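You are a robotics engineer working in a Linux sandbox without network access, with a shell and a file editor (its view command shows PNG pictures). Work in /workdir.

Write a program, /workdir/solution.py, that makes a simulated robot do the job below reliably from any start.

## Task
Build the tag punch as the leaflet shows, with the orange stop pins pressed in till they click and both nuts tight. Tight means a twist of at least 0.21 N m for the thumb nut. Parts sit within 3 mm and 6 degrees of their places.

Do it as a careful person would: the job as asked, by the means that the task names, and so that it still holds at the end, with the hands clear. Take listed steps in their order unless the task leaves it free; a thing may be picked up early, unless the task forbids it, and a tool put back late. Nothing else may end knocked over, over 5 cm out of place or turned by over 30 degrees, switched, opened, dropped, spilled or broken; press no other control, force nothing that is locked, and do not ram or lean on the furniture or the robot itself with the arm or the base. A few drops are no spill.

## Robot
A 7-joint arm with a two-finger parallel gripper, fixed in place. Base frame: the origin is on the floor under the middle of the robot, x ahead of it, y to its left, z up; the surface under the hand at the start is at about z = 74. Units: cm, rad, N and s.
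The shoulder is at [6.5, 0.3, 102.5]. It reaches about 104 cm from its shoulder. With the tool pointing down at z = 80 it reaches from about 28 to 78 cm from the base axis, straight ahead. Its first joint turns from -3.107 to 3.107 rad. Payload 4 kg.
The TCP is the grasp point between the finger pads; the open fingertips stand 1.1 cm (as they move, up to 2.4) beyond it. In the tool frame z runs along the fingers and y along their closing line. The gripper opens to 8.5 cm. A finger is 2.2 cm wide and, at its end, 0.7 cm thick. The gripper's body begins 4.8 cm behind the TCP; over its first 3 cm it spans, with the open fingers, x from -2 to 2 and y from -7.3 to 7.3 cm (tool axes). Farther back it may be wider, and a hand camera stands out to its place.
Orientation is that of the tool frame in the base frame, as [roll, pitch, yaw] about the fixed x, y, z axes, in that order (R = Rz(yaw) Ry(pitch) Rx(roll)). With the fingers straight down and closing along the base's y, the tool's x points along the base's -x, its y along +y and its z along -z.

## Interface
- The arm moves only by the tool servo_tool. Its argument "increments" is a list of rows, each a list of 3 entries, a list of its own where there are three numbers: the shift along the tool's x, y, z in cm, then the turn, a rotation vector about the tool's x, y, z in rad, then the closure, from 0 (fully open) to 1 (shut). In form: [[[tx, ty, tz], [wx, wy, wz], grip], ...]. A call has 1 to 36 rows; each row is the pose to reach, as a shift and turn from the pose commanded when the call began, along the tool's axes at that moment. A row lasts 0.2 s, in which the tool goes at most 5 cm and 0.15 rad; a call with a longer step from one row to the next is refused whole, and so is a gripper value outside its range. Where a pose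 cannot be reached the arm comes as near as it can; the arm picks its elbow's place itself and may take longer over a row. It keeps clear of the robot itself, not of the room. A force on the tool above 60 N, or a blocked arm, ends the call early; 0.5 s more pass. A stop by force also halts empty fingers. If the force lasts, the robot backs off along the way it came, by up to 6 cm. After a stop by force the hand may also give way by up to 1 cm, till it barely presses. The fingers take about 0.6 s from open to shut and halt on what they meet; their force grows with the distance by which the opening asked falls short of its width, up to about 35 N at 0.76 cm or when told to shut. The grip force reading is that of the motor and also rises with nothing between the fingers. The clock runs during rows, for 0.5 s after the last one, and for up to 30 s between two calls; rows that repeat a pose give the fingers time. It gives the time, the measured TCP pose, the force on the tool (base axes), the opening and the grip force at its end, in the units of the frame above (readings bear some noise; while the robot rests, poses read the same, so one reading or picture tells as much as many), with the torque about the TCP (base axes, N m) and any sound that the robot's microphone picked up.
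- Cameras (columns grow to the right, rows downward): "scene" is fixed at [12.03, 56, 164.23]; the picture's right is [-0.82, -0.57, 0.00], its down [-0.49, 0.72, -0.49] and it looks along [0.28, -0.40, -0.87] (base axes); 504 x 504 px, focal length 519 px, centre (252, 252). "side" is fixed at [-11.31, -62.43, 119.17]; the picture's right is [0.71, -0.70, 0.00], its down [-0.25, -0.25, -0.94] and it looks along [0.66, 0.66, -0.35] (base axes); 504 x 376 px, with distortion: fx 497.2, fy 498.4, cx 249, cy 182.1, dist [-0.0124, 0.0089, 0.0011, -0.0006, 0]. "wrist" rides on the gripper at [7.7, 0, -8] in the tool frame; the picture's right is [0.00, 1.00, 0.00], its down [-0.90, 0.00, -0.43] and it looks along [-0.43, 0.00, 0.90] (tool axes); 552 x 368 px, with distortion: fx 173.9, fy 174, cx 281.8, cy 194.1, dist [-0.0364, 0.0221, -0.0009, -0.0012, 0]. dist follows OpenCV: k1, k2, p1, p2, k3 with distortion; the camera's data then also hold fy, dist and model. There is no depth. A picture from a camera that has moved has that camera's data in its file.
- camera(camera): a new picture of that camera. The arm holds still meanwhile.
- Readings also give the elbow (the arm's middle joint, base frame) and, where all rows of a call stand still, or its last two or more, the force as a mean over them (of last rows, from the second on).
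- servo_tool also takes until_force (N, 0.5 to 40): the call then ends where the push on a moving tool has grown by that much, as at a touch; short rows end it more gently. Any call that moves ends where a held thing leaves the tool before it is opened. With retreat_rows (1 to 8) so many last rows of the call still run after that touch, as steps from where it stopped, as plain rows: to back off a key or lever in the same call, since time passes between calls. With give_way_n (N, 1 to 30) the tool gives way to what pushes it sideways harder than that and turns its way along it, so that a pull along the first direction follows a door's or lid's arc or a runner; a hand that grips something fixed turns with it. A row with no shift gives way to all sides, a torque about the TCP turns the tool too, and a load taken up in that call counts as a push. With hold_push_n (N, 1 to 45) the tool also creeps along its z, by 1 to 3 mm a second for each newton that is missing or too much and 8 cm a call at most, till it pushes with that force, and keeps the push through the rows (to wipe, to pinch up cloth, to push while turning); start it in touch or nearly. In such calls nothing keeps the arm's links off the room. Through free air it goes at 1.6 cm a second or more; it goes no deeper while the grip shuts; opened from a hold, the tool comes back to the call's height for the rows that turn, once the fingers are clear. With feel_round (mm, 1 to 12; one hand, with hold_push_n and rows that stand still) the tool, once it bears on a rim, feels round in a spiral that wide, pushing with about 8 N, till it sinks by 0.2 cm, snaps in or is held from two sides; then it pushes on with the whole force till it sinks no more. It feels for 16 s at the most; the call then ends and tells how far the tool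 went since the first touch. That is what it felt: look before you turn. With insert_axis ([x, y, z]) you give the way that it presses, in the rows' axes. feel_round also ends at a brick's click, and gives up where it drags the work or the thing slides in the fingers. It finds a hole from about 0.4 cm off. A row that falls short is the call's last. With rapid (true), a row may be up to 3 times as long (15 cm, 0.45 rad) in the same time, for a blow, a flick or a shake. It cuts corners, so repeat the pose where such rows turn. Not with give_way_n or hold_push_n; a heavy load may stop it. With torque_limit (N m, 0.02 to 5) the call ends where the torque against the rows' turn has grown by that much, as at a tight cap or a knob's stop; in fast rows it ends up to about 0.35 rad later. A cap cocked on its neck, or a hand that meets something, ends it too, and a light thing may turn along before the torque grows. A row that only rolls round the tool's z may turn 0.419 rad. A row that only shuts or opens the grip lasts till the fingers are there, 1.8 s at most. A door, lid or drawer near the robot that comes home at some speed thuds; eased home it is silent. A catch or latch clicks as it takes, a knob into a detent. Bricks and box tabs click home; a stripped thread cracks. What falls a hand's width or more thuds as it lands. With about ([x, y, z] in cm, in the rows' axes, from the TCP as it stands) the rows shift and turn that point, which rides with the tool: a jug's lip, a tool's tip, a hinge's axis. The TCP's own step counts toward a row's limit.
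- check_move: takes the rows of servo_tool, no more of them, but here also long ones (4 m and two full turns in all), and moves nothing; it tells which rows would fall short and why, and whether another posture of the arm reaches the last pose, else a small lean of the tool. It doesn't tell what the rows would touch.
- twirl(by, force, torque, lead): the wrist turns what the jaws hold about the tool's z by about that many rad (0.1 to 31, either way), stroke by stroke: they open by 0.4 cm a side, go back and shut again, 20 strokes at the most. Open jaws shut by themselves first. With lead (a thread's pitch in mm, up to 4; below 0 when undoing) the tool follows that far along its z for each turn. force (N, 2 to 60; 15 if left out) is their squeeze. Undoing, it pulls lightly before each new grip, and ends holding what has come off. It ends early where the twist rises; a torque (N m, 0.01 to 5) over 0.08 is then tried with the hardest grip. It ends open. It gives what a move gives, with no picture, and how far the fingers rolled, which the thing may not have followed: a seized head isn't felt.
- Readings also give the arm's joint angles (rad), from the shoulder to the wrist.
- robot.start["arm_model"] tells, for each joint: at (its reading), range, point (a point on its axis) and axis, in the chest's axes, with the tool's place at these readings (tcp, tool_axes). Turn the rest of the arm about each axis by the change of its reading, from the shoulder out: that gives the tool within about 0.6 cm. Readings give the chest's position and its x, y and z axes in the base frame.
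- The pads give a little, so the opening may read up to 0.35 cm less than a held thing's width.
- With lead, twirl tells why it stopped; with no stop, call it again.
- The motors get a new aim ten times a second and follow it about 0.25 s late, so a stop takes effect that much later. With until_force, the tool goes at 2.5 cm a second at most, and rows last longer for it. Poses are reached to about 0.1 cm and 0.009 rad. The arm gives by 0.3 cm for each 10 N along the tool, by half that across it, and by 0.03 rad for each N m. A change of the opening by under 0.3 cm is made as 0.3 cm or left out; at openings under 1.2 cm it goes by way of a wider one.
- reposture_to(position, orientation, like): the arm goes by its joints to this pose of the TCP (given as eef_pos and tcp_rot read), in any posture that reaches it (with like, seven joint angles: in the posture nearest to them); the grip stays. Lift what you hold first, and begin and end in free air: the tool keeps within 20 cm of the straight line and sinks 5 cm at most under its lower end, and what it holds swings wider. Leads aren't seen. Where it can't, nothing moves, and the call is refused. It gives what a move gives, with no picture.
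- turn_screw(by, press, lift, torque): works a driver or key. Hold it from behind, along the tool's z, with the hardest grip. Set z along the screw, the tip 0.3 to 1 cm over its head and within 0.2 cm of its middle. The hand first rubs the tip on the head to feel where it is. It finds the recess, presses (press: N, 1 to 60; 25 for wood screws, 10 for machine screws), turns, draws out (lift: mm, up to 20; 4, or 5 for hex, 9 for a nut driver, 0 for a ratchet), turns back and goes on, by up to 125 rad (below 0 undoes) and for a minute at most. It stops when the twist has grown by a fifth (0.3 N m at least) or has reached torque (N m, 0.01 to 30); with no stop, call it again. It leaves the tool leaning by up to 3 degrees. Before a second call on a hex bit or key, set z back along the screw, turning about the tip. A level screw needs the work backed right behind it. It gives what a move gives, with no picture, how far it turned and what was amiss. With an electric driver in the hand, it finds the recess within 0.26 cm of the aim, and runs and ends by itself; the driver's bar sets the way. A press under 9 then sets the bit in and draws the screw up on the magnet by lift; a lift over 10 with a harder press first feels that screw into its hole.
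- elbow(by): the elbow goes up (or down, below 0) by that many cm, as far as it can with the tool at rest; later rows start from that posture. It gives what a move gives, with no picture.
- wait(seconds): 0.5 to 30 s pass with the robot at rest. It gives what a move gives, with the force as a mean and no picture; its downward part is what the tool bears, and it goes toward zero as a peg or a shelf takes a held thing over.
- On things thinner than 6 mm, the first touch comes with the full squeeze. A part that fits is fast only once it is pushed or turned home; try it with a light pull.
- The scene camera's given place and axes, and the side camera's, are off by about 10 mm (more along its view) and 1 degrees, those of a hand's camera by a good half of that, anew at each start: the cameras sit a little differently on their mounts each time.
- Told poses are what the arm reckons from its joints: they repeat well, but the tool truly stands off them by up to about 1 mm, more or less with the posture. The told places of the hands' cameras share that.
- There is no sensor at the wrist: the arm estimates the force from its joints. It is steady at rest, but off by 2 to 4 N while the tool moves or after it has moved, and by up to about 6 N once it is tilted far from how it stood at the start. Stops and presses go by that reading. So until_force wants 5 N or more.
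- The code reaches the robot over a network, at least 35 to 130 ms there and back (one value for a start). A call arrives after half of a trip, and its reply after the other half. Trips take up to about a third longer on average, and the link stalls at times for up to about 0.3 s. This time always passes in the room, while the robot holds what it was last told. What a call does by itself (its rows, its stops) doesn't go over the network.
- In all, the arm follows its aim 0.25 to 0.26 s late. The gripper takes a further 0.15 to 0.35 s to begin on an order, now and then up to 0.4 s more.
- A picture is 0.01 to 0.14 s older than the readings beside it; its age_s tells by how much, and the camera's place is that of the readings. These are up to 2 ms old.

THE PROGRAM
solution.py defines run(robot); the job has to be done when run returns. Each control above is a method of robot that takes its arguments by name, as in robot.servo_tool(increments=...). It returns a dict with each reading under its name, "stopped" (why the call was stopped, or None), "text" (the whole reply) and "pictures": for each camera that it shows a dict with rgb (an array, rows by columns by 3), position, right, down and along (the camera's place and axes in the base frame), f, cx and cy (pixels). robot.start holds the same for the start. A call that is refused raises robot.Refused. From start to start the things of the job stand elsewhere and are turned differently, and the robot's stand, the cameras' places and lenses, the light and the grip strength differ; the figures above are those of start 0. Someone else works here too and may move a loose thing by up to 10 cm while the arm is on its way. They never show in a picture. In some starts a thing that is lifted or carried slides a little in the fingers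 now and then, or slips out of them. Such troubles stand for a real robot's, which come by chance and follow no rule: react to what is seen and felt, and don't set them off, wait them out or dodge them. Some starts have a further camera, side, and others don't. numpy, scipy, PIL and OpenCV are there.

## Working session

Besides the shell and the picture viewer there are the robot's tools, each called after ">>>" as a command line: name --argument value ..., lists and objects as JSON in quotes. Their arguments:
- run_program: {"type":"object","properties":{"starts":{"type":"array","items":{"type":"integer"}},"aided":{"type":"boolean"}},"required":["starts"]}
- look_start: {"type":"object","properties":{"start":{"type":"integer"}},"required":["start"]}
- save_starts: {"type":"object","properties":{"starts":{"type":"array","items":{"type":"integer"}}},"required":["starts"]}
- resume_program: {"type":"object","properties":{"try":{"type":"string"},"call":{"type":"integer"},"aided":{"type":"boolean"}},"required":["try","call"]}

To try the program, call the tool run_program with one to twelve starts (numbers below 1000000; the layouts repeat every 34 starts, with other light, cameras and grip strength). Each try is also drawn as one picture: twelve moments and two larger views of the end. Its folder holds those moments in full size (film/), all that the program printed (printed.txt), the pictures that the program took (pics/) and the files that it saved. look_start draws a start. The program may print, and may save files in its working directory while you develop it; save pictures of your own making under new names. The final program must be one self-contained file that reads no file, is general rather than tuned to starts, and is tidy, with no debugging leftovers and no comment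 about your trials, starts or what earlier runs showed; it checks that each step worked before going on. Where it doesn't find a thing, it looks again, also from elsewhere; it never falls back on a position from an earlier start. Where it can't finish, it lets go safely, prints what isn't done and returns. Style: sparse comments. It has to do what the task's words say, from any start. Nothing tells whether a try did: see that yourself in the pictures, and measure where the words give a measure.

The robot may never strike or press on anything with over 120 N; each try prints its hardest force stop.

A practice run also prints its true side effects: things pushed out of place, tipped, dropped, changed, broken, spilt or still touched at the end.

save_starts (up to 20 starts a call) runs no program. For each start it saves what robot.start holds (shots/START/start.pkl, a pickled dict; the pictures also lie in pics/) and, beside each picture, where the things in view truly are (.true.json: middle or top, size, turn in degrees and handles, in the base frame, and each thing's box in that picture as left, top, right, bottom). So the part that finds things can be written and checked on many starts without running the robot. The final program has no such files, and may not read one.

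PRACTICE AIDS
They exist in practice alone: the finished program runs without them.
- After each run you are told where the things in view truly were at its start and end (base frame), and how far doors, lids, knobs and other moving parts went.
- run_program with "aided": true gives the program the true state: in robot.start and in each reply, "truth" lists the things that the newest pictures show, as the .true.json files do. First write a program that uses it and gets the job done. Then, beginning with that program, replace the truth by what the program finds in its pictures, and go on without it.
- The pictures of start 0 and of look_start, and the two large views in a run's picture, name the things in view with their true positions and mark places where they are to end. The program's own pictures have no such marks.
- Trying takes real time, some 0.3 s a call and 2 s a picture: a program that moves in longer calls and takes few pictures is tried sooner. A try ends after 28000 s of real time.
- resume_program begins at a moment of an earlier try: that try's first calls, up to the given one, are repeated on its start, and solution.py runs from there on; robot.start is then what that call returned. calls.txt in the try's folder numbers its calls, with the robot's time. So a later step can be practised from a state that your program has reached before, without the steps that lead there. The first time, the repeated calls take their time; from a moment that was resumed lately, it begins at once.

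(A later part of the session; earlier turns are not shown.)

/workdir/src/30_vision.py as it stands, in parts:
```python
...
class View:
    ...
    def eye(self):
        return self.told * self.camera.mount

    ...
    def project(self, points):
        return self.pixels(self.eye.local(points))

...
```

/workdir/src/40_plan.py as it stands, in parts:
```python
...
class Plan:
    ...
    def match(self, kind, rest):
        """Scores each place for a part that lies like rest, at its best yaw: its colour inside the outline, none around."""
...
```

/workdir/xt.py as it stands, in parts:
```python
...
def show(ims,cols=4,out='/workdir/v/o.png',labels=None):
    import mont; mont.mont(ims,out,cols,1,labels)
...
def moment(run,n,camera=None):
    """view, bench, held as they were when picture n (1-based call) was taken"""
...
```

```bash
cd /workdir && awk '/^thumb nut t1789/,0' runs/041_start7/log.txt | cut -c1-600 | head -60; echo ======; awk '/^thumb nut t1744/,/^thumb nut t2503/' runs/041_start110/log.txt | cut -c1-500 | head -50
```

```text
thumb nut t1789 #1180 at [20.1 53.1 74. ] lean 0.0/0.0 along 0.0 gap 0.70 twist -0.0 [0.78 [ 0.04  0.16 -0.  ]] [0.61 [ 0.01  0.04 -0.  ]] [0.43 [-0.02  0.02 -0.  ]] open 2.92 held [0.03 0.   0.04]
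  spin 1.57 twist -0.3 hold[0.51 [0.12 0.06 0.  ] [-0.   -0.05 -0.  ] | 0.55 [-0.08 -0.01  0.2 ] 0.07] base[1.00 [0.01 0.01] -0.001] (0.1 -0.2 -0.4 F3)(0.2 0.9 -0.3 F3)(-0.9 -0.3 -0.4 F3)(1.9 0.3 -2.4 F-0)->11.17 F[1. 4. 1.] seen[0.72 0.86 [-0.    0.02 -0.86]] 
  SETBACK #1215 the thumb nut is not seen in its seat ['mean force: [-0.61, 1.52, -0.6]']

recover t1830 #1215 base [0.95, 0.95] [39.281 46.697 73.987] -0.74
leaflet 0.95 [63.3 54.4 74.5] -0.64
base[0.96 [-0.01 -0.  ] -0.001] mount [-0.158  0.101  0.5  ] [ 0.006  0.    -0.001]
seen[0.56 0.90 [ 0.01 -0.03 -0.96]] seen[0.22 0.11 [0.04 0.04 0.11]] leaflet 0.96 [63.3 54.4 74.5] -0.64
   pin block 0.99/0.69 0.13/0.25;   washer stand 0.93/0.86 0.32/0.52;   thumb nut 0.41/0.74;clutter 1765

thumb nut t1891 #1259 leads 0.70[33.3 51.9 85. ] 0.74[20.3 43.7 75. ] 0.49[31.5 53.2 80. ] 0.30[34.5 50.4 88. ] 0.33[38.8 44.7 77.4] 0.35[40.5 42.7 79.4]

  search at [33.5 51.9 90.3] #1260
   made out 0.81 [33.3 51.9 85. ] -> 0.74 [33.46 51.93 85.04] [-0.  0. -1.] True
   made out 0.32 [30.9 52.  78.4] -> 0.39 [31.15 51.58 78.77] [-0.64 -0.76 -0.1 ] True
   made out 0.25 [33.6 54.3 78.4] -> 0.50 [33.63 53.86 78.97] [0.55 0.84 0.06] True
   made out 0.48 [33.3 51.9 86.4] -> 0.37 [33.38 51.96 86.21] [-1.    0.08  0.03] True
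   made out 0.32 [31.5 51.9 76. ] -> 0.78 [32.03 52.18 76.33] [-0.55  0.82 -0.13] False
   made out 0.23 [33.8 54.4 75.4] -> 0.38 [34.08 53.69 75.72] [0.97 0.02 0.26] False

  search at [20.3 43.7 75. ] #1272
   made out 0.73 [20.1 43.5 75. ] -> 0.70 [20.19 43.46 75.47] [-0.28 -0.96  0.  ] True
unwind [1.838, 0.77, 0.88, 1.766, -0.714, 0.958, -1.304]
at [33.5 51.9 86. ] lean 0.9/0.9 along 0.6 gap 0.70 twist -1.4 [0.69 [ 0.02  0.   -0.05]] [0.69 [ 0.   -0.   -0.02]] [0.64 [-0.   -0.   -0.01]] open 3.0 held [0. 0. 0.]
draw off [ 0.  0. -1.] 
  set down at [20.4 52.2 75.5] tilt 1.6 twist 0.6 down 0.01 F[-1.  0.  4.]
   made out 0.77 [20.5 53.1 75. ] -> 0.70 [20.46 53.2  75.47] [-0.37  0.93  0.  ] True
   made out 0.14 [19.6 45.1 78. ] -> 0.30 [19.57 44.89 77.54] [0.18 0.94 0.29] True
at [20.5 44.4 75.5] lean 0.3/-1.3 along -0.7 gap 0.70 twist 0.0 [0.67 [-0.02  0.   -0.  ]] [0.66 [ 0.01  0.02 -0.  ]] [0.61 [ 0.01 -0.   -0.  ]] open 2.89 held [-0.04  0.   -0.  ]

  set down at [30.2 36.3 75.5] tilt 1.6 twist -2.1 down 0.00 F[1. 2. 6.]
   made out 0.77 [29.6 36.9 75. ] -> 0.70 [29.66 37.   75.47] [-0.5   0.86  0.  ] True
   made out 0.46 [37.6 45.  79.4] -> 0.20 [37.23 44.7  80.23] [-0.  0.  1.] True
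   made out 0.45 [35.3 45.  85. ] -> 0.08 [35.42 44.98 84.89] [ 0.75 -0.67 -0.01] False
at [30.1 36.2 75.5] lean 0.8/0.8 along 0.5 gap 0.70 twist 1.1 [0.71 [-0.01  0.   -0.  ]] [0.65 [-0.    0.01 -0.  ]] [0.62 [-0.  0. -0.]] open 2.89 held [-0.04  0.    0.03]
  spin 1.31 twist -0.5 hold[0.85 [ 0.04 -0.    0.  ] [ 0.003 -0.013 -0.   ] | 0.92 [ 0.12 -0.    0.04] -0.08] base[0.99 [-0.02 -0.  ] 0.000] (-0.1 0.4 -3.3 F0)->11.08 F[-0.  2.  1.] seen[0.93 0.00 [ 0.01 -0.01 -0.14]] 
thumb nut t2126 #1390 at [20.8 52.3 75.5] lean 0.5/1.1 along 0.8 gap 0.70 twist 0.6 [0.66 [ 0.02 -0.01 -0.  ]] [0.68 [-0.01 -0.   -0.  ]] [0.66 [-0.01 -0.01 -0.  ]] open 2.92 held [0.01 0.   0.03]

  set down at [20.1 53.1 74. ] tilt 0.0 twist -1.5 hold[0.96 [-0.1  -0.02 -0.  ] [-0.004  0.032  0.   ] | 1.00 [-0.   -0.02 -0.15] 0.01] down -0.00 F[-2.  1.  6.]
at [20.1 53.1 74. ] lean 0.0/0.0 along 0.0 gap 0.70 twist 0.1 [1.00 [ 0.11  0.03 -0.  ]] [0.97 [-0.    0.01 -0.  ]] [0.96 [-0.02 -0.01 -0.  ]] open 2.92 held [-0.03  0.    0.02]
  spin 1.57 twist 0.0 hold[0.86 [-0.   -0.02  0.  ] [ 0.006  0.014 -0.   ] | 0.80 [-0.02 -0.02 -0.01] 0.03] base[1.00 [0.01 0.01] 0.001] (0.5 -0.3 -3.7 F-0)->11.09 F[-1.  4.  0.] seen[0.93 0.96 [-0.    0.03  0.06]] 
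tighten t2202 #1443 
END real 2126 s, calls 1444, MB 248
======
thumb nut t1744 #1147 at [17.3 52.4 74. ] lean 0.0/0.0 along 0.0 gap 0.70 twist -0.0 [0.76 [-0.04  0.19 -0.  ]] [0.64 [ 0.02 -0.06  0.  ]] [0.50 [-0.01 -0.05  0.  ]] open 2.88 held [-0.07  0.   -0.02]
  spin 1.57 twist -0.3 hold[0.50 [ 0.   -0.03 -0.  ] [ 0.005 -0.004 -0.   ] | 0.58 [ 0.22 -0.04 -0.07] -0.24] base[0.98 [0.02 0.01] -0.001] (0.6 0.1 -2.9 F-1)->11.02 F[ 2.  3. -1.] seen[0.59 0.75 [ 0.02  0.02 -0.98]] 
  SETBACK #1173 the thumb nut is not seen in its seat ['mean force: [2.55, 1.49, -2.54]']

recover t1776 #1173 base [0.88, 0.88] [38.755 47.798 73.99 ] -0.738
leaflet 0.78 [60.3 56.  74.5] -0.66
base[0.92 [-0.  0.] -0.000] mount [-0.255 -0.061 -0.025] [0.008 0.006 0.001]
seen[0.58 0.79 [-0.   -0.   -0.96]] seen[0.17 0.04 [ 0.03  0.01 -0.04]] leaflet 0.86 [60.3 56.1 74.5] -0.66
   pin block 0.92/0.64 0.16/0.33;   washer stand 0.75/0.86 0.28/0.54;   thumb nut 0.96/0.77 0.28/0.28 0.24/0.27;clutter 2546

thumb nut t1839 #1217 leads 0.62[33.  53.4 84.4] 0.78[17.8 56.6 75. ] 0.34[31.3 54.1 78. ] 0.31[32.5 55.4 79.4] 0.30[34.3 48.4 80.4] 0.39[44.  40.6 77.4]

  search at [17.7 56.7 74.9] #1218
   made out 0.74 [17.7 56.6 75. ] -> 0.95 [17.72 56.73 74.95] [-0. -0.  1.] True
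   made out 0.17 [15.9 56.  79.4] -> 0.08 [16.05 55.95 78.78] [ 0.08 -0.91  0.4 ] False
   made out 0.15 [19.  58.1 80. ] -> 0.09 [18.72 58.04 79.31] [-0.8  -0.6  -0.02] False
   made out 0.49 [17.7 56.8 76.4] -> 0.39 [17.48 56.85 75.39] [ 0.65 -0.4   0.65] False

  search at [33.  53.1 90.2] #1230
   made out 0.74 [32.8 53.1 85. ] -> 0.63 [33.01 53.07 84.99] [-0.  0. -1.] True
   made out 0.46 [32.1 55.3 76. ] -> 0.52 [32.5  54.69 75.69] [-0.82  0.57 -0.01] False
   made out 0.39 [30.1 52.  75. ] -> 0.27 [30.81 51.78 75.74] [ 0.4  -0.54  0.74] False
at [17.7 56.7 74. ] lean 0.0/0.0 along 0.0 gap 0.70 twist -0.1 [1.00 [-0.01  0.02 -0.  ]] [0.98 [-0.  0. -0.]] [0.94 [ 0.01 -0.   -0.  ]] open 2.93 held [-0.05  0.   -0.01]
  spin 1.57 twist -0.3 hold[0.78 [ 0.03 -0.02  0.  ] [0.006 0.009 0.   ] | 0.80 [-0.01 -0.01 -0.03] 0.02] base[1.00 [-0.01  0.02] -0.001] (0.4 -0.1 -2.6 F0)->11.84 F[3. 2. 2.] (0.0 0.9 -2.9 F1)->11.83 F[1. 1. 2.] (-0.4 0.0 -3.1 F0)->11.71 F[-2. -0.  9.] (0.6 0.3 -1.1 F2)(-0.8 0.5 -3.0 F-1)->11.71 F[ 0. -2.  8.] (0.0 -1.4 -0.3 F3)(0.8 0.9 -1.0 F1)(-0.5 0.1 -3.1 F1)->11.80 F[1. 2. 5.] (2.1 -1.2 -0.5 F2)(-0.1 1.8 -0.5 F3)(-0.1 -1.5 -0.3 F3)(1.9 0.7 -0.5 F4)
  AGAIN   spin 1.57 twist -0.3 hold[0.76 [-0.05 -0.01 -0.  ] [ 0.006 -0.002 -0.   ] | 0.78 [-0.   -0.01  0.04] -0.01] base[1.00 [ 0.02 -0.02] 0.001] (-0.1 -0.0 -3.0 F-2)->11.73 F[ 2. -2.  7.] (-0.1 1.0 -2.8 F-1)->11.71 F[ 1. -2.  8.] (-0.7 -0.2 -2.4 F-1)->11.70 F[-0.  1.  8.] (0.3 0.7 -2.9 F-1)->11.80 F[2. 1. 1.] (-0.6 0.8 -3.2 F-2)->11.79 F[ 1. -1.  0.] (0.1 -1.1 -0.8 F3)(0.5 0.9 -3.4 F-1)->11.79 F[ 2.  2. -0.] (-1.3 -0.3 -0.6 F3)(1.6 -1.0 -0.9 F3)(-0.4 0.9 -3.3 F-2)->11.69 F[1. 0. 7.] (-0.7 -1
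  SETBACK #1426 the thumb nut did not go in []

recover t2116 #1426 
  set down at [22.8 44.6 74. ] tilt 0.0 twist -0.0 hold[1.00 [-0.1  0.   0. ] [ 0.006  0.01  -0.   ] | 1.00 [-0.01  0.    0.08] 0.00] down -0.07 F[2. 1. 3.]
base [0.91, 0.91] [38.766 47.797 73.987] -0.738
leaflet 0.82 [60.2 56.2 74.3] -0.66
base[0.93 [-0.02 -0.  ] -0.000] mount [-0.255 -0.061 -0.025] [0.008 0.006 0.001]
leaflet 0.91 [60.2 56.1 74.4] -0.67
   pin block 0.97/0.75 0.17/0.32;   washer stand 0.82/0.85 0.29/0.54;   thumb nut 0.99/0.85 0.26/0.29;clutter 2518

thumb nut t2199 #1487 at [22.6 44.6 74. ] lean 0.0/0.0 along 0.0 gap 0.70 twist 0.1 [1.00 [ 0.01  0.04 -0.  ]] [0.99 [-0.02 -0.    0.  ]] [0.96 [-0.   -0.01  0.  ]] open 2.95 held [-0.07  0.    0.06]
  spin 1.57 twist -0.3 hold[0.78 [-0.   -0.01  0.  ] [0.008 0.013 0.   ] | 0.92 [-0.04 -0.   -0.02] 0.05] base[1.00 [ 0.02 -0.  ] -0.000] (-0.2 0.1 -2.8 F-1)->11.85 F[0. 2. 1.] (-0.1 1.1 -3.0 F1)->11.83 F[1. 0. 2.] (-0.5 0.0 -3.0 F1)->11.69 F[ 0.  0. 10.] (0.9 0.8 -0.6 F2)(-0.4 1.3 -2.7 F-1)->11.74 F[1. 1. 8.] (1.0 -1.4 -0.4 F3)(1.4 1.8 -0.6 F4)(-1.5 -0.4 -0.4 F3)(2.2 -0.5 -0.5 F4)(-0.3 1.2 -2.2 F-1)->11.83 F[1. 0. 1.] (-0.7 -1.6 -0.4 F4)(2.4 1.2 -0.7 F4)
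  AGAIN   spin 1.57 twist -0.3 hold[0.73 [ 0.   -0.02  0.  ] [-0.001  0.011  0.   ] | 0.76 [-0.02 -0.02 -0.02] 0.02] base[1.00 [-0.01  0.  ] -0.001] (-0.1 0.4 -3.0 F-0)->11.81 F[1. 2. 2.] (0.3 0.4 -3.0 F2)->11.83 F[1. 2. 2.] (-0.1 -0.2 -3.0 F-0)->11.82 F[3. 2. 2.] (1.2 -0.2 -0.4 F4)(-0.5 1.1 -2.9 F-0)->11.72 F[3. 0. 9.] (0.6 -0.9 -0.6 F2)(0.9 1.4 -0.6 F2)(-0.9 0.3 -2.9 F-1)->11.69 F[2. 2. 9.] (2.1 -1.1 -0.6 F2)(-0.5 1.9 -0.7 F2)(-0.9 -1.6 -0.7 F3)(1.9 1.0 -0.6 F3)(-2.3 0.9 -0.6 F2)(1.6 -1.7 -0.8
  SETBACK #1668 the thumb nut did not go in []

recover t2422 #1668 
  set down at [16.4 54.2 74. ] tilt 0.0 twist -0.0 hold[0.96 [-0.05 -0.01  0.  ] [-0.007  0.028  0.   ] | 0.96 [-0.02 -0.02  0.04] 0.03] down -0.06 F[2. 2. 3.]
base [0.93, 0.93] [38.781 47.791 73.991] -0.738
leaflet 0.82 [60.2 56.1 74.5] -0.66
base[0.95 [-0.02 -0.  ] -0.000] mount [-0.255 -0.061 -0.025] [0.008 0.006 0.001]
leaflet 0.97 [60.2 56.1 74.5] -0.67
   pin block 0.99/0.67 0.22/0.35;   washer stand 0.77/0.86 0.26/0.54;   thumb nut 0.99/0.85 0.33/0.25;clutter 2480

thumb nut t2503 #1728 at [16.5 54.3 74. ] lean 0.0/0.0 along 0.0 gap 0.70 twist -0.1 [1.00 [-0.01  0.06 -0.  ]] [1.00 [ 0.01  0.   -0.  ]] [0.95 [ 0.01 -0.01 -0.  ]] open 2.88 held [-0.06  0.    0.05]
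```

```bash
cd /workdir && cat t83.py && python3 t83.py 041_start110 "[(87,87,(10.18,54.12,74.79)),(91,91,(10.18,54.12,74.79)),(135,135,(3.62,60.64,75.54)),(139,139,(3.62,60.64,75.54)),(185,185,(61.18,3.03,75.17)),(189,189,(61.18,3.03,75.17))]"
```

```text
from xt import *
run=sys.argv[1]; f,st=load_run(run); ims=[];L=[]
def crop(n,p,r=3.0):
    v,b,h=moment(run,n); c=v.project(np.array([p]))[0]; d=np.linalg.norm(v.eye.p-p); R=174*r/d*1.2; S=130/R
    M=np.array([[S,0,130-S*c[0]],[0,S,130-S*c[1]]])
    ims.append(cv2.warpAffine(np.clip(v.image[...,::-1],0,255).astype(np.uint8),M,(260,260),flags=cv2.INTER_CUBIC)); L.append(str(n))
for a,b,p in eval(sys.argv[2]):
    for n in sorted(st):
        if a<=n<=b: crop(n,np.array(p))
show(ims,6,labels=L)
```

View /workdir/v/o.png

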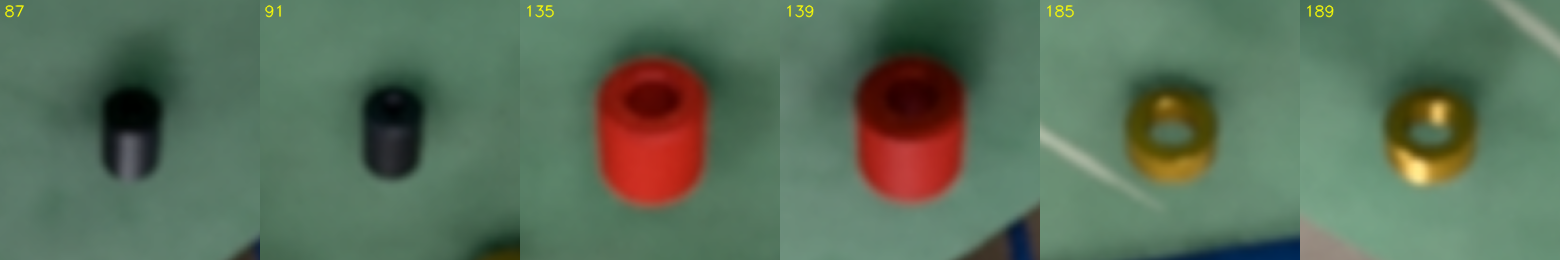

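```bash
cd /workdir && cat src/55_grips.py
```

```text
# ---------------------------------------------------------------- choosing how to hold a part

AMPLE, SCANT = 0.55, 0.15
CAMERA = (7.7, 0, -8)


@dataclass
class Grip:
    hold: Pose  # the part, in the hand's frame
    twin: Pose  # a turn that leaves the part looking the same
    opening: float

    def hand(self, pose):
        return pose * self.twin * self.hold.inverse()


def hold_at(kind, lean, tips):
    axes = hand_axes(0, lean)
    return Pose(tips - finger_reach(kind.width) * axes[:, 2], axes).inverse()


def seating_holds(kind):
    """For each lean, the holds that leave the part's foot free, with their costs."""
    for lean in (0, 0.1, -0.1, 0.2, -0.2, 0.3, -0.3, 0.4, 0.5, 0.6, 0.7, 0.8):
        # A leaning hand is shifted so that the lower corners of its fingertips take the part.
        aside = 0.8 * np.sign(lean) if kind is WASHER else np.clip(1.8 * lean, -0.5, 0.5)
        tips = np.array([aside, 0, kind.grip + 1.1 * abs(np.sin(lean))])
        shifts = [(x, 0, z) for x in ((0,) if kind.round else (0, 1.5, -1.5, 3, -3, 4.5, -4.5))
                  for z in ((0, 0.2) if kind is WASHER else (0,) if kind.round else (0, 0.3))]
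        yield [(5 * abs(lean) + 0.4 * abs(x) + 3 * z, hold_at(kind, lean, tips + (x, y, z))) for x, y, z in shifts]


def righting_holds(kind):
    """For each lean, the holds in which the pads cover enough of a round part, with their costs."""
    length = 2 * kind.body.half[2]
    axis = kind.centre + np.outer(np.linspace(-0.48, 0.48, 13), length * UP)
    for lean in np.arange(-17, 18) * np.pi / 20:
        axes, holds = hand_axes(0, lean), []
        for across in (0, -0.4, 0.4, -0.8, 0.8):
            for deep in (-0.2, 0, 0.15, 0.3, 0.45, 0.7):
                hold = hold_at(kind, lean, kind.centre + axes @ (across, 0, deep))
                x, _, z = hold.at(axis).T
                covered = np.mean((np.abs(x) < 1.05) & (z < finger_reach(kind.width) - 0.03))
                if covered * length > min(0.55, 0.7 * length):
                    holds.append((lean ** 2 + 0.5 * (lean < -0.5) + 2.5 * (1 - covered) + 0.5 * abs(across) - deep, hold))
        yield holds


def endwise_holds(kind):
    """The holds by a round part's two ends, with their costs."""
    for side in (1, -1):
        axes = np.array([[0, 0, 1.0], [side, 0, 0], [0, side, 0]])
        yield [(4 + abs(across) - deep,
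                Pose(kind.height / 2 * UP + axes @ (across, 0, deep - finger_reach(kind.height)), axes).inverse())
               for across in (0, -0.4, 0.4, -0.8, 0.8) for deep in (0.1, 0.25, 0.5)]


def spins_of(kind):
    return np.arange(0, 2 * np.pi, np.pi / 12 if kind.round else np.pi)


def best_of(options, room_of):
    """The cheapest option with ample room, or else the one with the most."""
    best, most = None, SCANT
    for _, option in sorted(options, key=score_of):
        room = room_of(option, most)
        if room >= AMPLE:
            return option
        if room > most + 0.03:
            best, most = option, room
    return best


def sunk(hand, opening):
    """How far the fingertips would have to go into the table; they may just graze it."""
    return max(0.0, TABLE - 0.08 - lowest(finger_solids(opening)[1:3] + finger_solids(opening)[5:7], hand))


class Planner:
    def __init__(self, arm, bench):
        self.arm, self.bench = arm, bench
        self.shunned = []  # poses that the hand failed to get to

    def awkward(self, hand, target=None, screens=()):
        blind = target is not None and hidden(np.array([target]), hand.at(CAMERA), screens, 0.6)[0]
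        failed = sum(ramp(apart(hand.p, pose.p), 6, 0) * ramp(angle_between(hand, pose), 0.6, 0) for pose in self.shunned)
        return 0.12 * self.arm.twist(hand) ** 2 + 1.5 * blind + 4 * failed

    def way_in(self, seat, hold, opening):
        """The turn about the seat's axis that lets the hand bring a part down to it, or None."""
        base, obstacles = self.bench.base.pose, self.bench.obstacles()
        posts = self.bench.base.solids[1:] if seat.gates[0] < POST_TOP else []
        heights = np.arange(seat.z + seat.drop, STUD_TOP + 2, 1.0)
        options = []
        for spin in spins_of(seat.kind):
            hands = [base * seat.pose(z, spin) * hold.inverse() for z in heights]
            if self.arm.reaches(hands[0]) and self.arm.reaches(hands[0].raised(seat.gates[0] + 1 - heights[0])):
                cost = self.awkward(hands[0].raised(2), (base * seat.pose(seat.gates[0])).p, posts)
                options.append((cost + 0.3 * abs(np.cos(spin)), (spin, hands)))
        best = best_of(options, lambda option, least: obstacles.least_room(option[1], opening, enough=least))
        return best and best[0]

    def way_down(self, kind, hold, near, lying=False):
        """The pose in which a part held like this can be set down on a bare place, or None.

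        A lying part is best laid with its top away from the robot; from there it is righted most easily."""
        arm, width = self.arm, kind.across(hold)
        rest = kind.lying() * level((0, 0, 0), -np.arctan2(hold.R[2, 1], hold.R[2, 0])) if lying else Pose()
        short = sunk(Pose(TABLE * UP) * rest * hold.inverse(), width)
        if short > (0.6 if lying else 0.1):
            return None
        obstacles, options = self.bench.obstacles(), []
        for place, room in self.bench.bare:
            azimuth, radius = arm.polar(place)
            room = min([room] + [thing.solids[0].distance(place) for thing in self.bench.loose if apart(thing.middle, place) < 22])
            if 36 < radius < 66 and room > (4 if kind.round else 8):
                options.append((0.03 * apart(place, near) + 0.05 * abs(radius - 50) - 0.5 * min(room, 11), place, azimuth))
        poses = [(cost + lying * abs(twist), level(place + short * UP, azimuth + twist) * rest) for cost, place, azimuth
                 in sorted(options, key=score_of)[:14] for twist in (0, 0.6, -0.6, 1.1, -1.1, 1.5, -1.5, 1.9)]

        def room_of(pose, least):
            hands = [(pose * hold.inverse()).raised(by) for by in (0, 4, 12)]
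            load = [solid.placed(hold) for solid in kind.solids]
            return obstacles.least_room(hands, width + 1.2, load, least) if all(map(arm.reaches, hands)) else -1

        return best_of([(cost + self.awkward(pose * hold.inverse()), pose) for cost, pose in poses], room_of)

    def grip(self, thing, holds, serves):
        """A grip that takes the part where it lies, with one of these holds that serves what follows; or None."""
        kind, obstacles = thing.kind, self.bench.obstacles(thing)
        screens = self.bench.screens(thing.middle, thing)
        twins = [level((0, 0, 0), spin) for spin in spins_of(kind)]
        if thing.fallen:
            up = thing.pose.R[2]
            twins = [level((0, 0, 0), np.arctan2(up[1], up[0])) * twin for twin in twins]
            twins += [twin * kind.flip for twin in twins if kind.reversible]
        options, serving = [], {}
        for group in filter(None, holds):
            for twin in twins:
                axes = (thing.pose * twin * group[0][1].inverse()).R
                if axes[2, 2] > -0.35 or abs(axes[2, 1]) > (0.3 if kind.round else 0.7):
                    continue
                for cost, hold in group:
                    hand = Grip(hold, twin, 0).hand(thing.pose)
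                    if self.arm.reaches(hand) and self.arm.reaches(hand.raised(4)):
                        cost += self.awkward(hand, thing.middle, screens) + thing.fallen * (hand.tilt ** 2 + 6 * abs(axes[2, 1]))
                        options += [(cost + extra, Grip(hold, twin, kind.across(hold) + 2 * gap))
                                    for gap, extra in ((0.7, 0), (0.35, 0.6))]

        def room_of(grip, least):
            hand, width = grip.hand(thing.pose), kind.across(grip.hold)
            if serving.get(grip.hold) is False or sunk(hand, grip.opening) or sunk(hand, width):
                return -1
            room = obstacles.least_room(self.arm.shaft(hand, TABLE + 18), grip.opening, enough=least)
            if room > least:
                room = min(room, obstacles.room(hand, width) + 0.25)
            if room > least and grip.hold not in serving:
                serving[grip.hold] = serves(grip.hold) is not None
            return room if serving.get(grip.hold, True) else -1

        return best_of(options, room_of)

    def way_out(self, thing):
        """The shut hand on top of a cornered part, and the shift that draws the part into the open; or None."""
        obstacles, floor = self.bench.obstacles(thing), lowest([thing.kind.body], thing.pose)
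        top, hands, shifts = thing.middle + (thing.middle[2] - floor) * UP, [], []
        walls = obstacles.points[(obstacles.points[:, 2] > floor + 0.2) & (obstacles.points[:, 2] < floor + 8)]
        for angle in np.arange(0, 2 * np.pi, np.pi / 12):
            end = (top + 4 * flat(angle))[:2]
            edge = cv2.pointPolygonTest(self.bench.outline, end.tolist(), True)
            if edge > 2.5:
                shifts.append((-np.linalg.norm(walls[:, :2] - end, axis=1).min(initial=6), 4 * flat(angle)))
            for lean in (0, 0.2, -0.2, 0.4, -0.4, 0.6):
                axes = hand_axes(angle, lean)
                hand = Pose(top + axes @ (1.1 * np.sign(lean), 0, -finger_reach(0)), axes)
                if self.arm.reaches(hand) and obstacles.least_room(self.arm.shaft(hand, TABLE + 18), 0, enough=SCANT) > SCANT:
                    hands.append((self.awkward(hand) + 2 * abs(lean), hand))
        return best_of([(a + b, (hand, shift)) for a, hand in hands for b, shift in sorted(shifts, key=score_of)[:6]],
                       lambda way, least: obstacles.least_room(between(way[0], way[0].moved(way[1]), 0.5), 0, enough=least))

    def to_seat(self, thing, seat):
        return self.grip(thing, seating_holds(thing.kind), lambda hold: self.way_in(seat, hold, thing.kind.width + 0.8))

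    def to_table(self, thing, lying):
        kind = thing.kind
        holds = [*righting_holds(kind), *(endwise_holds(kind) if lying else ())] if kind.round else seating_holds(kind)
        return self.grip(thing, holds, lambda hold: self.way_down(kind, hold, thing.middle, lying))
```

```bash
cd /workdir && cat > t87.py <<'E'
from xt import *
ims=[];L=[]
for run,ns,p in (('041_start110',(87,91),(10.18,54.12,74.79)),('041_start3',(86,90),(3.83,59.5,74.79)),('041_start7',(91,95),(64.59,1.83,74.79)),('041_start12',(86,90),(-0.12,54.37,74.79))):
  for n in ns:
    v,b,h=moment(run,n); p=np.array(p); c=v.project(np.array([p]))[0]; d=np.linalg.norm(v.eye.p-p); R=174*1.6/d*1.2; S=150/R
    M=np.array([[S,0,150-S*c[0]],[0,S,150-S*c[1]]])
    im=np.clip(255*(np.clip(v.image[...,::-1],0,255)/120.)**0.55,0,255).astype(np.uint8)
    ims.append(cv2.warpAffine(im,M,(300,300),flags=cv2.INTER_CUBIC)); L.append(run[-3:]+' '+str(n))
show(ims,4,labels=L)
E
python3 t87.py; awk '/^die button t693/,/^stop pin/' runs/041_start12/log.txt | cut -c1-420 | head -60
```

```text
die button t693 #392 base [0.94, 0.93, 0.21] [31.877 35.112 74.007] -2.363
leaflet 0.99 [46.4 58.4 74.6] -0.65
base[0.94 [-0.01 -0.  ] 0.001] mount [ 0.335  0.492 -0.344] [ 0.01   0.004 -0.009]
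leaflet 0.99 [46.4 58.4 74.6] -0.65
   pin block 0.96/0.64 0.29/0.26;   washer stand 0.79/0.47 0.34/0.43;   die plate 1.00/0.86 0.43/0.50;   stripper plate 1.00/0.73;   punch plate 0.79/0.76 0.29/0.45;   head plate 0.96/0.71 0.48/0.38;   die button 0.55/0.83 0.43/0.47;   stop pin 0.90/0.86 0.82/0.85 0.40/0.30;   spacer collar 1.00/0.94 0.52/0.63 0.42/0.59;   rubber spring 0.96/0.91 0.44/0.90 0.38/0.50;   hole punch 0.96/0.94 0.96/0.87 0.93/0.94 0.43/0.
at [-0.1 54.3 74. ] lean 0.0/0.0 along 0.0 gap 0.70 twist -0.1 [0.39 [-0.23  0.32  0.  ]] [0.28 [-0.01 -0.28  0.  ]] [0.24 [0.02 0.02 0.  ]] open 1.79 held [ 0.03  0.   -0.06]
  spin 3.40 twist 0.1 hold[0.13 [-0.02  0.01 -0.  ] [0.005 0.008 0.   ] | 0.24 [0.15 0.01 0.68] -0.17] base[0.98 [-0.01  0.  ] -0.000] base[0.99 [0.01 0.  ] -0.000] (0.8 0.4 0.0 F8)(0.9 -0.0 -0.3 F7)(0.6 0.1 -0.1 F7)(1.5 0.0 0.0 F8)(0.1 0.4 -0.3 F9)(0.7 -0.6 0.1 F8)(1.2 0.5 -0.3 F6)(-0.4 0.1 -0.2 F8)(1.1 -0.5 0.0 F8)(-0.2 1.0 -0.4 F6)(-0.3 -0.8 0.0 F8)(1.5 0.5 -0.3 F6)
  AGAIN   spin 3.40 twist 0.1 hold[0.20 [-0.03 -0.08  0.  ] [ 0.011  0.006 -0.   ] | 0.27 [0.13 0.   0.68] -0.15] base[0.98 [ 0.03 -0.01] 0.000] base[0.99 [-0.05  0.02] 0.000] (0.4 -0.3 -0.3 F9)(0.7 0.6 -0.2 F7)(0.4 -0.1 -0.3 F6)(1.2 0.1 -0.2 F5)(0.3 0.8 -0.2 F5)(0.4 -0.5 -0.4 F6)(1.3 0.8 -0.3 F7)(-0.1 0.1 -0.5 F6)(1.2 -0.4 -0.5 F6)(0.6 0.5 -0.4 F6)(0.1 -0.9 -0.7 F6)(1.7 0.3 -0.4 F5)(-0.7 0.8 -0.4 F6)(1.0 -1.0 -0.7 F
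  SETBACK #609 the die button did not go in []

recover t996 #609 
  set down at [19.1 41.5 74. ] tilt 0.0 twist -0.0 hold[0.18 [-0.04 -0.03 -0.  ] [ 0.     0.005 -0.   ] | 0.21 [0.15 0.01 0.7 ] -0.15] down -0.06 F[ 0. -2.  8.]
base [0.94, 0.93, 0.22] [31.884 35.132 74.018] -2.363
leaflet 0.98 [46.4 58.4 74.6] -0.65
base[0.94 [ 0.01 -0.  ] 0.001] mount [ 0.335  0.492 -0.344] [ 0.01   0.004 -0.009]
leaflet 0.98 [46.4 58.4 74.6] -0.65
   pin block 0.97/0.60 0.28/0.26;   washer stand 0.78/0.49 0.36/0.43;   die plate 0.98/0.87 0.58/0.50;   stripper plate 1.00/0.73;   punch plate 0.81/0.77 0.27/0.43;   head plate 0.98/0.70 0.47/0.38;   die button 0.64/0.81 0.40/0.45;   stop pin 0.89/0.86 0.82/0.85 0.42/0.30;   spacer collar 1.00/0.90 0.57/0.73 0.45/0.62;   rubber spring 0.90/0.89 0.40/0.88 0.41/0.49;   hole punch 0.99/0.95 0.99/0.91 0.95/0.95 0.33/0.

die button t1089 #670 at [19.  41.6 74. ] lean 0.0/0.0 along 0.0 gap 0.70 twist 0.0 [0.30 [-0.12  0.32  0.  ]] [0.27 [-0.1  -0.27  0.  ]] [0.23 [0.04 0.08 0.  ]] open 1.79 held [0.06 0.   0.06]
  spin 3.40 twist 0.1 hold[0.15 [-0.11  0.05  0.  ] [0.    0.002 0.   ] | 0.27 [0.13 0.02 0.85] -0.16] base[0.98 [0. 0.] -0.000] base[1.00 [-0.02 -0.  ] 0.000] (0.7 -0.1 -0.1 F6)(0.5 0.3 -0.4 F6)(-0.0 -0.2 -0.0 F9)(0.9 0.3 -0.3 F6)(0.1 0.6 -0.3 F6)(0.6 -0.3 -0.1 F9)(0.3 0.5 -0.4 F7)(-0.2 0.3 0.2 F8)(1.3 -1.0 -0.0 F9)(0.1 1.1 -0.0 F10)(-0.1 -0.5 -0.0 F7)(0.7 0.5 -0.5 F6)
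  AGAIN   spin 3.67 twist 0.4 hold[0.16 [-0.04 -0.06 -0.  ] [-0.005  0.004 -0.   ] | 0.20 [ 0.14 -0.02  0.73] -0.15] base[0.95 [0.02 0.01] 0.001] base[0.99 [ 0.   -0.03] -0.000] (0.6 0.3 -0.5 F6)(0.6 0.2 -0.4 F6)(0.1 0.2 -0.6 F6)(0.9 0.4 -0.4 F6)(-0.0 0.8 -0.5 F6)(0.2 -0.2 -0.7 F6)(0.6 0.6 -0.4 F7)(0.0 0.1 -0.6 F7)(0.7 -1.0 -0.9 F6)(-0.0 0.4 -0.5 F6)(-0.0 -0.5 -0.7 F6)(1.4 0.1 -0.6 F6)(-0.4 0.3 -0.6 F5)(0.4 -0.7 -0.9
  SETBACK #843 the die button did not go in []

recover t1316 #843 
  set down at [ 3.1 51.1 74. ] tilt 0.0 twist -0.0 hold[0.16 [-0.01  0.   -0.  ] [0.001 0.    0.   ] | 0.22 [ 0.14 -0.03  0.68] -0.15] down -0.06 F[ 0. -1.  8.]
base [0.94, 0.93] [31.88  35.127 73.995] -2.363
leaflet 0.97 [46.4 58.4 74.5] -0.65
base[0.94 [-0.01 -0.  ] 0.001] mount [ 0.335  0.492 -0.344] [ 0.01   0.004 -0.009]
leaflet 0.96 [46.4 58.4 74.5] -0.65
   pin block 0.96/0.71 0.35/0.26;   washer stand 0.78/0.50 0.29/0.54;   die plate 1.00/0.88 0.63/0.49;   stripper plate 1.00/0.72;   punch plate 0.81/0.77 0.17/0.42;   head plate 0.94/0.66 0.40/0.37;   die button 0.53/0.84 0.25/0.43;   stop pin 0.85/0.88 0.79/0.87 0.40/0.30;   spacer collar 1.00/0.94 0.46/0.75 0.46/0.44;   rubber spring 0.92/0.84 0.46/0.89 0.43/0.37;   hole punch 0.97/0.92 0.94/0.94 0.92/0.94 0.37/0.

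die button t1409 #904 leads 0.59[37.6 40.5 78.9] 0.55[26.3 29.5 77.4] 0.84[ 3.1 51.  75.4] 0.47[34.8 38.  79.4] 0.75[15.3 69.  75.9] 0.73[12.1 66.7 75.9]

  search at [37.6 40.5 78.9] #905
   made out 0.54 [37.4 40.6 77.9] -> 0.45 [37.4  40.69 78.  ] [-0.08  0.11  0.99] True
   made out 0.49 [32.3 35.5 79.4] -> 0.39 [31.76 35.   77.42] [0.78 0.31 0.55] True
   made out 0.48 [35.1 38.2 78.9] -> 0.58 [34.9  38.02 77.07] [ 0.08 -0.12  0.99] True

  search at [26.3 29.5 77.4] #917
   made out 0.57 [18.3 21.6 74.9] -> 0.40 [18.32 21.78 74.79] [-0.69 -0.69  0.24] True
   made out 0.55 [26.1 29.7 79.9] -> 0.40 [26.26 29.75 78.11] [-0.09  0.11  0.99] True
   made out 0.47 [34.2 37.4 77.4] -> 0.50 [34.69 37.8  76.83] [-0.28 -0.44  0.85] False

  search at [ 3.1 51.  75.4] #929
   made out 0.87 [ 2.9 51.1 74.9] -> 0.99 [ 3.   51.14 74.79] [-1.   -0.05  0.  ] True
   made out 0.40 [-2.2 43.  76.4] -> 0.21 [-2.18 42.29 74.86] [-0.68 -0.69  0.27] True
   made out 0.33 [-2.2 44.2 79.9] -> 0.10 [-2.41 44.19 79.64] [-0.68 -0.68  0.25] False
at [ 3.9 51.2 74.8] lean 0.6/0.9 along 0.1 gap 0.70 twist 1.5 [0.86 [-0.01  0.01  0.  ]] [0.79 [-0.    0.01 -0.  ]] [0.74 [ 0.    0.01 -0.  ]] open 1.56 held [0.04 0.   0.04]

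  set down at [-3.3 57.5 74. ] tilt 0.0 twist -1.1 hold[0.82 [-0.05  0.03  0.  ] [ 0.004  0.008 -0.   ] | 0.78 [-0.03  0.03 -0.1 ] 0.03] down 0.07 F[-4. -2.  9.]
unwind [1.726, 1.274, -0.897, 1.562, 1.761, 1.712, -2.578]
REFUSED reposture_to it found no way there; nothing moved
REFUSED reposture_to it found no way there; nothing moved
at [-3.3 57.5 74. ] lean 0.0/0.0 along 0.0 gap 0.70 twist -0.1 [0.87 [-0.    0.04  0.  ]] [0.87 [0.   0.01 0.  ]] [0.79 [-0.  0.  0.]] open 1.61 held [0.02 0.   0.01]
  spin 3.40 twist 0.1 hold[0.41 [-0.07  0.03 -0.  ] [-0.011  0.007 -0.   ] | 0.38 [-0.06  0.02  0.06] 0.06] base[0.97 [0.01 0.02] 0.000] base[1.00 [-0.01 -0.04] -0.000] (-0.4 -0.2 -3.3 F1)->1.64 F[1. 1. 1.] seen[0.61 1.00 [-0.01  0.01 -0.01]] 
stop pin t1582 #1001 at [50.5 32.7 77.6] lean 0.0/0.0 along 0.0 gap 0.70 twist -0.1 [0.81 [ 0.01 -0.    0.  ]] [0.79 [0.02 0.02 0.  ]] [0.66 [-0.   -0.01  0.  ]] open 1.4 held [0.02 0.   0.05]
```

View /workdir/v/o.png

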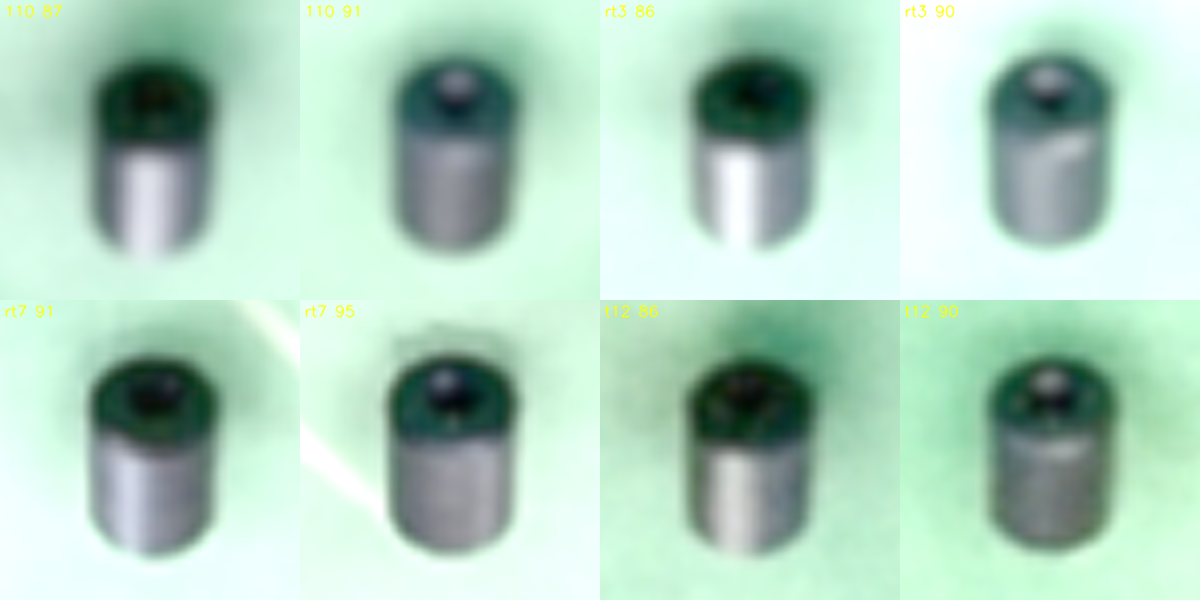

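```bash
cd /workdir && for s in 110 12; do grep -n -B4 'arm stopped on its way' runs/041_start$s/log.txt | cut -c1-420; echo; done; cat src/20_arm.py
```

```text
111-   made out 0.97 [ 3.6 60.6 75.7] -> 0.82 [ 3.62 60.64 75.48] [-1.    0.06  0.06] True
112-   made out 0.14 [ 1.8 60.2 80.2] -> 0.06 [ 1.82 60.03 79.99] [-0.37  0.14  0.92] False
113-   made out 0.13 [ 5.1 59.6 80.2] -> 0.07 [ 5.03 59.81 79.97] [ 0.18 -0.98  0.11] False
114-at [ 4.8 60.6 75.4] lean 0.7/0.8 along 0.5 gap 0.70 twist 1.4 {#844 out of reach, approached as far as the arm can: row 9 (row 9: the arm would meet the robot's body; short by 0.3 cm and 0.052 rad)} 
115:  SETBACK #844 the arm stopped on its way ["out of reach, approached as far as the arm can: row 9 (row 9: the arm would meet the robot's body; short by 0.3 cm and 0.052 rad)"]
--
228-   made out 0.73 [32.9 53.1 85. ] -> 0.62 [33.05 53.03 84.98] [-0. -0. -1.] True
229-   made out 0.52 [32.7 55.5 76. ] -> 0.83 [33.31 54.61 76.15] [ 0.62  0.76 -0.2 ] False
230-   made out 0.46 [24.9 47.1 76.4] -> 0.43 [24.12 46.96 75.09] [-0.15 -0.99 -0.02] False
231-at [33.1 53.  85.9] lean 0.9/0.9 along 0.6 gap 0.70 twist -1.5 {#2054 out of reach, approached as far as the arm can: row 24 (row 24: joint 6 at its end (1 is at the shoulder); short by 0.1 cm and 0.07 rad)} 
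232:  SETBACK #2054 the arm stopped on its way ['out of reach, approached as far as the arm can: row 24 (row 24: joint 6 at its end (1 is at the shoulder); short by 0.1 cm and 0.07 rad)']

49-
50-LAY thumb nut at [ 4.3 45.8 74. ] lean 0.5/-0.5 along -0.7 gap 0.70 twist -0.0 [1.00 [ 0.05  0.04 -0.  ]] [0.95 [-0.   -0.03  0.  ]] [0.84 [ 0.    0.01 -0.  ]] open 2.99 held [-0.03  0.    0.04]
51-
52-  set down at [-5.6 57.7 75.6] tilt 1.6 twist -1.7 {#270 out of reach, approached as far as the arm can: row 25 (row 25: the arm would meet the robot's body; short by 0.4 cm and 0.052 rad)} 
53:  SETBACK #270 the arm stopped on its way ["out of reach, approached as far as the arm can: row 25 (row 25: the arm would meet the robot's body; short by 0.4 cm and 0.052 rad)"]



# ---------------------------------------------------------------- the arm

class Arm:
    """Moves the tool in base coordinates and keeps the arm in its elbow-up posture."""
    UPPER, FORE, HAND = 42.08, 31.43, 30.95
    MOST_TWIST = 2.75

    def __init__(self, robot):
        self.robot = robot
        self.shoulder = np.array(robot.start["chest position"]) + [*robot.start["arm_model"]["point"][0][:2], 0]
        self.clicked = False
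        self.read(robot.start)
        self.aim = self.pose
        self.closure = float(np.clip(1 - self.opening / 8.5, 0, 1))

    def read(self, reply):
        self.reply = reply
        self.pose = Pose(reply["eef_pos"], Rotation.from_euler("xyz", reply["tcp_rot"]).as_matrix())
        self.opening = reply["opening"]
        self.force = np.array(reply["wrist_force"])
        self.joints = reply["joint angles"]
        self.clicked |= any(line.startswith("heard") and ("snap" in line or "click" in line)
                            for line in reply["text"].lower().splitlines())

    def polar(self, p):
        d = np.asarray(p)[:2] - self.shoulder[:2]
        return float(np.arctan2(d[1], d[0])), float(np.hypot(*d))

    def point(self, azimuth, radius, z):
        return np.array([*(self.shoulder + radius * flat(azimuth))[:2], z])

    def twist(self, pose):
        return wrap(pose.yaw - self.polar(pose.p)[0])

    def stretch(self, pose):
        return float(np.linalg.norm(pose.p - self.HAND * pose.R[:, 2] - self.shoulder))

    def reaches(self, pose):
        if not (25.2 < self.stretch(pose) < 72.3 and abs(self.twist(pose)) < self.MOST_TWIST - min(pose.tilt, 0.7)):
            return False
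        if pose.tilt < 0.35:
            return True
        roll, bend, twist = self.posture(pose)[4:]
        return abs(roll) < 1.9 and 0.25 < bend < 1.9 and abs(twist) < 2.6

    def drawn_in(self, pose):
        """The pose, shifted toward or away from the shoulder till the arm reaches it."""
        outward = flat(self.polar(pose.p)[0])
        for _ in range(80):
            stretch = self.stretch(pose)
            if 25.2 < stretch < 72.3:
                break
            pose = pose.moved(outward * (0.5 if stretch < 50 else -0.5))
        return pose

    def posture(self, pose):
        """The joint angles for a pose, with the elbow right above the line from shoulder to wrist."""
        wrist = pose.p - self.HAND * pose.R[:, 2]
        azimuth, radius = self.polar(wrist)
        d = np.clip(self.stretch(pose), 24.5, 73.4)
        elbow = np.arccos((d * d - self.UPPER ** 2 - self.FORE ** 2) / (2 * self.UPPER * self.FORE))
        shoulder = np.arctan2(radius, wrist[2] - self.shoulder[2]) - np.arcsin(self.FORE * np.sin(elbow) / d)
        hand = turn([0, -shoulder - elbow, 0]) @ turn(-azimuth * UP) @ pose.R
        return [azimuth, shoulder, 0.0, elbow, -np.arctan2(hand[1, 2], hand[0, 2]),
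                np.arccos(np.clip(hand[2, 2], -1, 1)), np.arctan2(hand[2, 1], hand[2, 0])]

    def unwind(self, pose):
        self.read(self.robot.reposture_to(position=pose.p.tolist(), like=[float(q) for q in self.posture(pose)],
                                          orientation=Rotation.from_matrix(pose.R).as_euler("xyz").tolist()))
        self.aim = pose

    def follow(self, poses, touching=False, **options):
        """Runs one row per pose; tells whether the last one was reached."""
        while poses:
            rows = []
            for pose in poses[:36]:
                spin = turn_of(self.aim.R.T @ pose.R)
                if np.linalg.norm(spin) > 2.8:
                    break
                rows.append([self.aim.local(pose.p).tolist(), spin.tolist(), self.closure])
            self.read(self.robot.servo_tool(increments=rows, **options))
            self.aim, poses = poses[len(rows) - 1], poses[len(rows):]
            miss, spin = self.pose.p - self.aim.p, turn_of(self.aim.R.T @ self.pose.R)
            if self.reply["stopped"] or "out of reach" in self.reply["text"]:
                self.aim = self.pose
                return False
            if not touching:
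                # The commanded pose is not told, so its estimate is drawn toward the measured one.
                far = np.linalg.norm(miss) > 0.15 or np.linalg.norm(spin) > 0.012
                gain = 1.0 if far else 0.15
                self.aim = Pose(self.aim.p + gain * miss, self.aim.R @ turn(gain * spin))
                if np.linalg.norm(miss) > 1.0 or np.linalg.norm(spin) > 0.05:
                    return False
        return True

    def line(self, goal, step=2.5, rest=0, **options):
        return self.follow(between(self.aim, goal, step) + [goal] * rest, **options)

    def move(self, goal, **options):
        if not self.line(goal, **options):
            raise Setback("the arm stopped short of its aim", goal)

    def ease(self, goal, limit=10, step=0.35):
        """Moves till the goal is reached or something resists; tells which. The force reading can stop it for nothing."""
        start, way = self.aim, unit(goal.p - self.aim.p)
        for _ in range(3):
            before = self.pose
            if not self.line(goal, step, touching=True, until_force=limit):
                self.aim = Pose(start.p + way * ((self.pose.p - start.p) @ way), goal.R)
            if (goal.p - self.pose.p) @ way < 0.15:
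                return True
            if np.linalg.norm(self.pose.p - before.p) < 0.15:
                break
        return False

    def press(self, place, idle, most, floor):
        """Pushes down over place till a click, most above the idle force or the height floor. The arm bends aside under load."""
        while not self.clicked and self.force[2] - idle[2] < most and self.pose.p[2] > floor:
            x, y, _ = place - self.pose.p + 0.007 * (self.force - idle)
            if not self.line(self.aim.moved((x, y, -0.25)), step=0.1, touching=True) or self.aim.p[2] < floor - 3.4:
                break
            note("<%.2f %.2f %.2f F%s>" % (*(self.pose.p - place), (self.force - idle).round()), end="")  #D

    def relax(self):
        """Takes the load off whatever the hand bears on."""
        self.line(Pose(self.pose.p, self.aim.R), step=0.5, touching=True)

    def shaft(self, pose, z):
        """Poses from this one up to the height z: straight up as far as the arm reaches, then inward."""
        n = int(np.ceil(max(z - pose.p[2], 0) / 2.5))
        return [pose] + [self.drawn_in(pose.raised((z - pose.p[2]) * k / n)) for k in range(1, n + 1)]

    def arc(self, start, goal, step=3.5):
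        """Poses along an arc about the shoulder, the hand turning the way that the last joint allows."""
        def split(pose):
            return (np.array([*self.polar(pose.p), pose.p[2], self.twist(pose)]),
                    turn_of(hand_axes(pose.yaw).T @ pose.R))
        (a, lean_a), (b, lean_b) = split(start), split(goal)
        a[3] = self.joints[6] + wrap(a[3] - self.joints[6])
        d = b - a
        length = np.linalg.norm([d[0] * max(a[1], b[1]), d[1], d[2]])
        n = int(np.ceil(max(1, length / step, (abs(d[0] + d[3]) + np.linalg.norm(lean_b - lean_a)) / 0.135)))
        poses = []
        for k in np.arange(1, n + 1) / n:
            azimuth, radius, z, twist = a + d * k
            axes = hand_axes(azimuth + twist) @ turn(lean_a + (lean_b - lean_a) * k)
            poses.append(self.drawn_in(Pose(self.point(azimuth, radius, z), axes)))
        return poses

    def run(self, poses):
        rows = []
        for a, b in zip([self.aim] + poses, poses):
            rows += between(a, b, 4.0)
        return self.follow(rows)

    def twirl(self, by):
        """Turns a nut; gives how far, and whether the twist rose to tight."""
        self.read(self.robot.twirl(by=by, force=20, torque=0.3 if by > 0 else 0.45, lead=np.copysign(1.25, by)))
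        self.aim = self.pose
        return abs(self.reply["fingers rolled"]), "torque asked" in (self.reply["stopped"] or "")

    def jaws(self, opening):
        self.closure = float(np.clip(1 - opening / 8.5, 0, 1))
        self.follow([self.aim], touching=True)
```

```bash
cd /workdir && python3 - <<'E'
import re,glob,collections,numpy as np
W={'die button':1.58,'stop pin':1.38,'spacer collar':2.34,'rubber spring':2.76,'hole punch':1.24,'washer':2.34,'thumb nut':2.94,'die plate':4,'stripper plate':4,'punch plate':4,'head plate':4}
D=collections.defaultdict(list)
for f in sorted(glob.glob('runs/03[3-9]_*/log.txt')+glob.glob('runs/04*_*/log.txt')):
    k=None
    for l in open(f):
        m=re.match(r'(?:LAY )?([a-z]+ ?[a-z]*) (t\d+|at)',l)
        if m and m.group(1) in W: k=m.group(1)
        for o in re.findall(r'open ([\d.]+) held',l):
            if k: D[k].append(float(o)-W[k])
for k,v in D.items():
    v=np.sort(v); print(k,len(v),v[:3].round(2),np.median(v).round(2),v[-6:].round(2))
E
```

```text
die button 176 [-0.03 -0.03 -0.03] 0.01 [0.03 0.03 0.03 0.21 0.21 0.22]
stop pin 156 [-0.04 -0.04 -0.04] 0.02 [0.03 0.03 0.03 0.03 0.03 0.03]
die plate 48 [-0.01 -0.01 -0.01] 0.0 [0.   0.01 0.02 0.02 0.02 0.02]
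spacer collar 95 [-0.04 -0.04 -0.03] 0.03 [0.08 0.08 0.08 0.08 0.08 0.08]
stripper plate 51 [-0.01 -0.01 -0.01] 0.0 [0.01 0.02 0.02 0.02 0.02 0.02]
rubber spring 97 [-0.33 -0.32 -0.32] -0.21 [-0.16 -0.16 -0.15 -0.15 -0.15 -0.15]
punch plate 45 [-0.01 -0.01 -0.01] 0.0 [0.   0.   0.01 0.02 0.02 0.02]
hole punch 189 [0.03 0.03 0.03] 0.04 [0.07 0.09 0.09 0.09 0.09 0.09]
head plate 50 [-0.01 -0.01 -0.01] 0.0 [0.03 0.03 0.03 0.04 0.04 0.08]
washer 81 [-0.04 -0.04 -0.03] 0.05 [0.07 0.07 0.08 0.08 0.08 0.08]
thumb nut 138 [-0.06 -0.06 -0.06] 0.01 [0.07 0.07 0.07 0.07 0.07 0.07]
```

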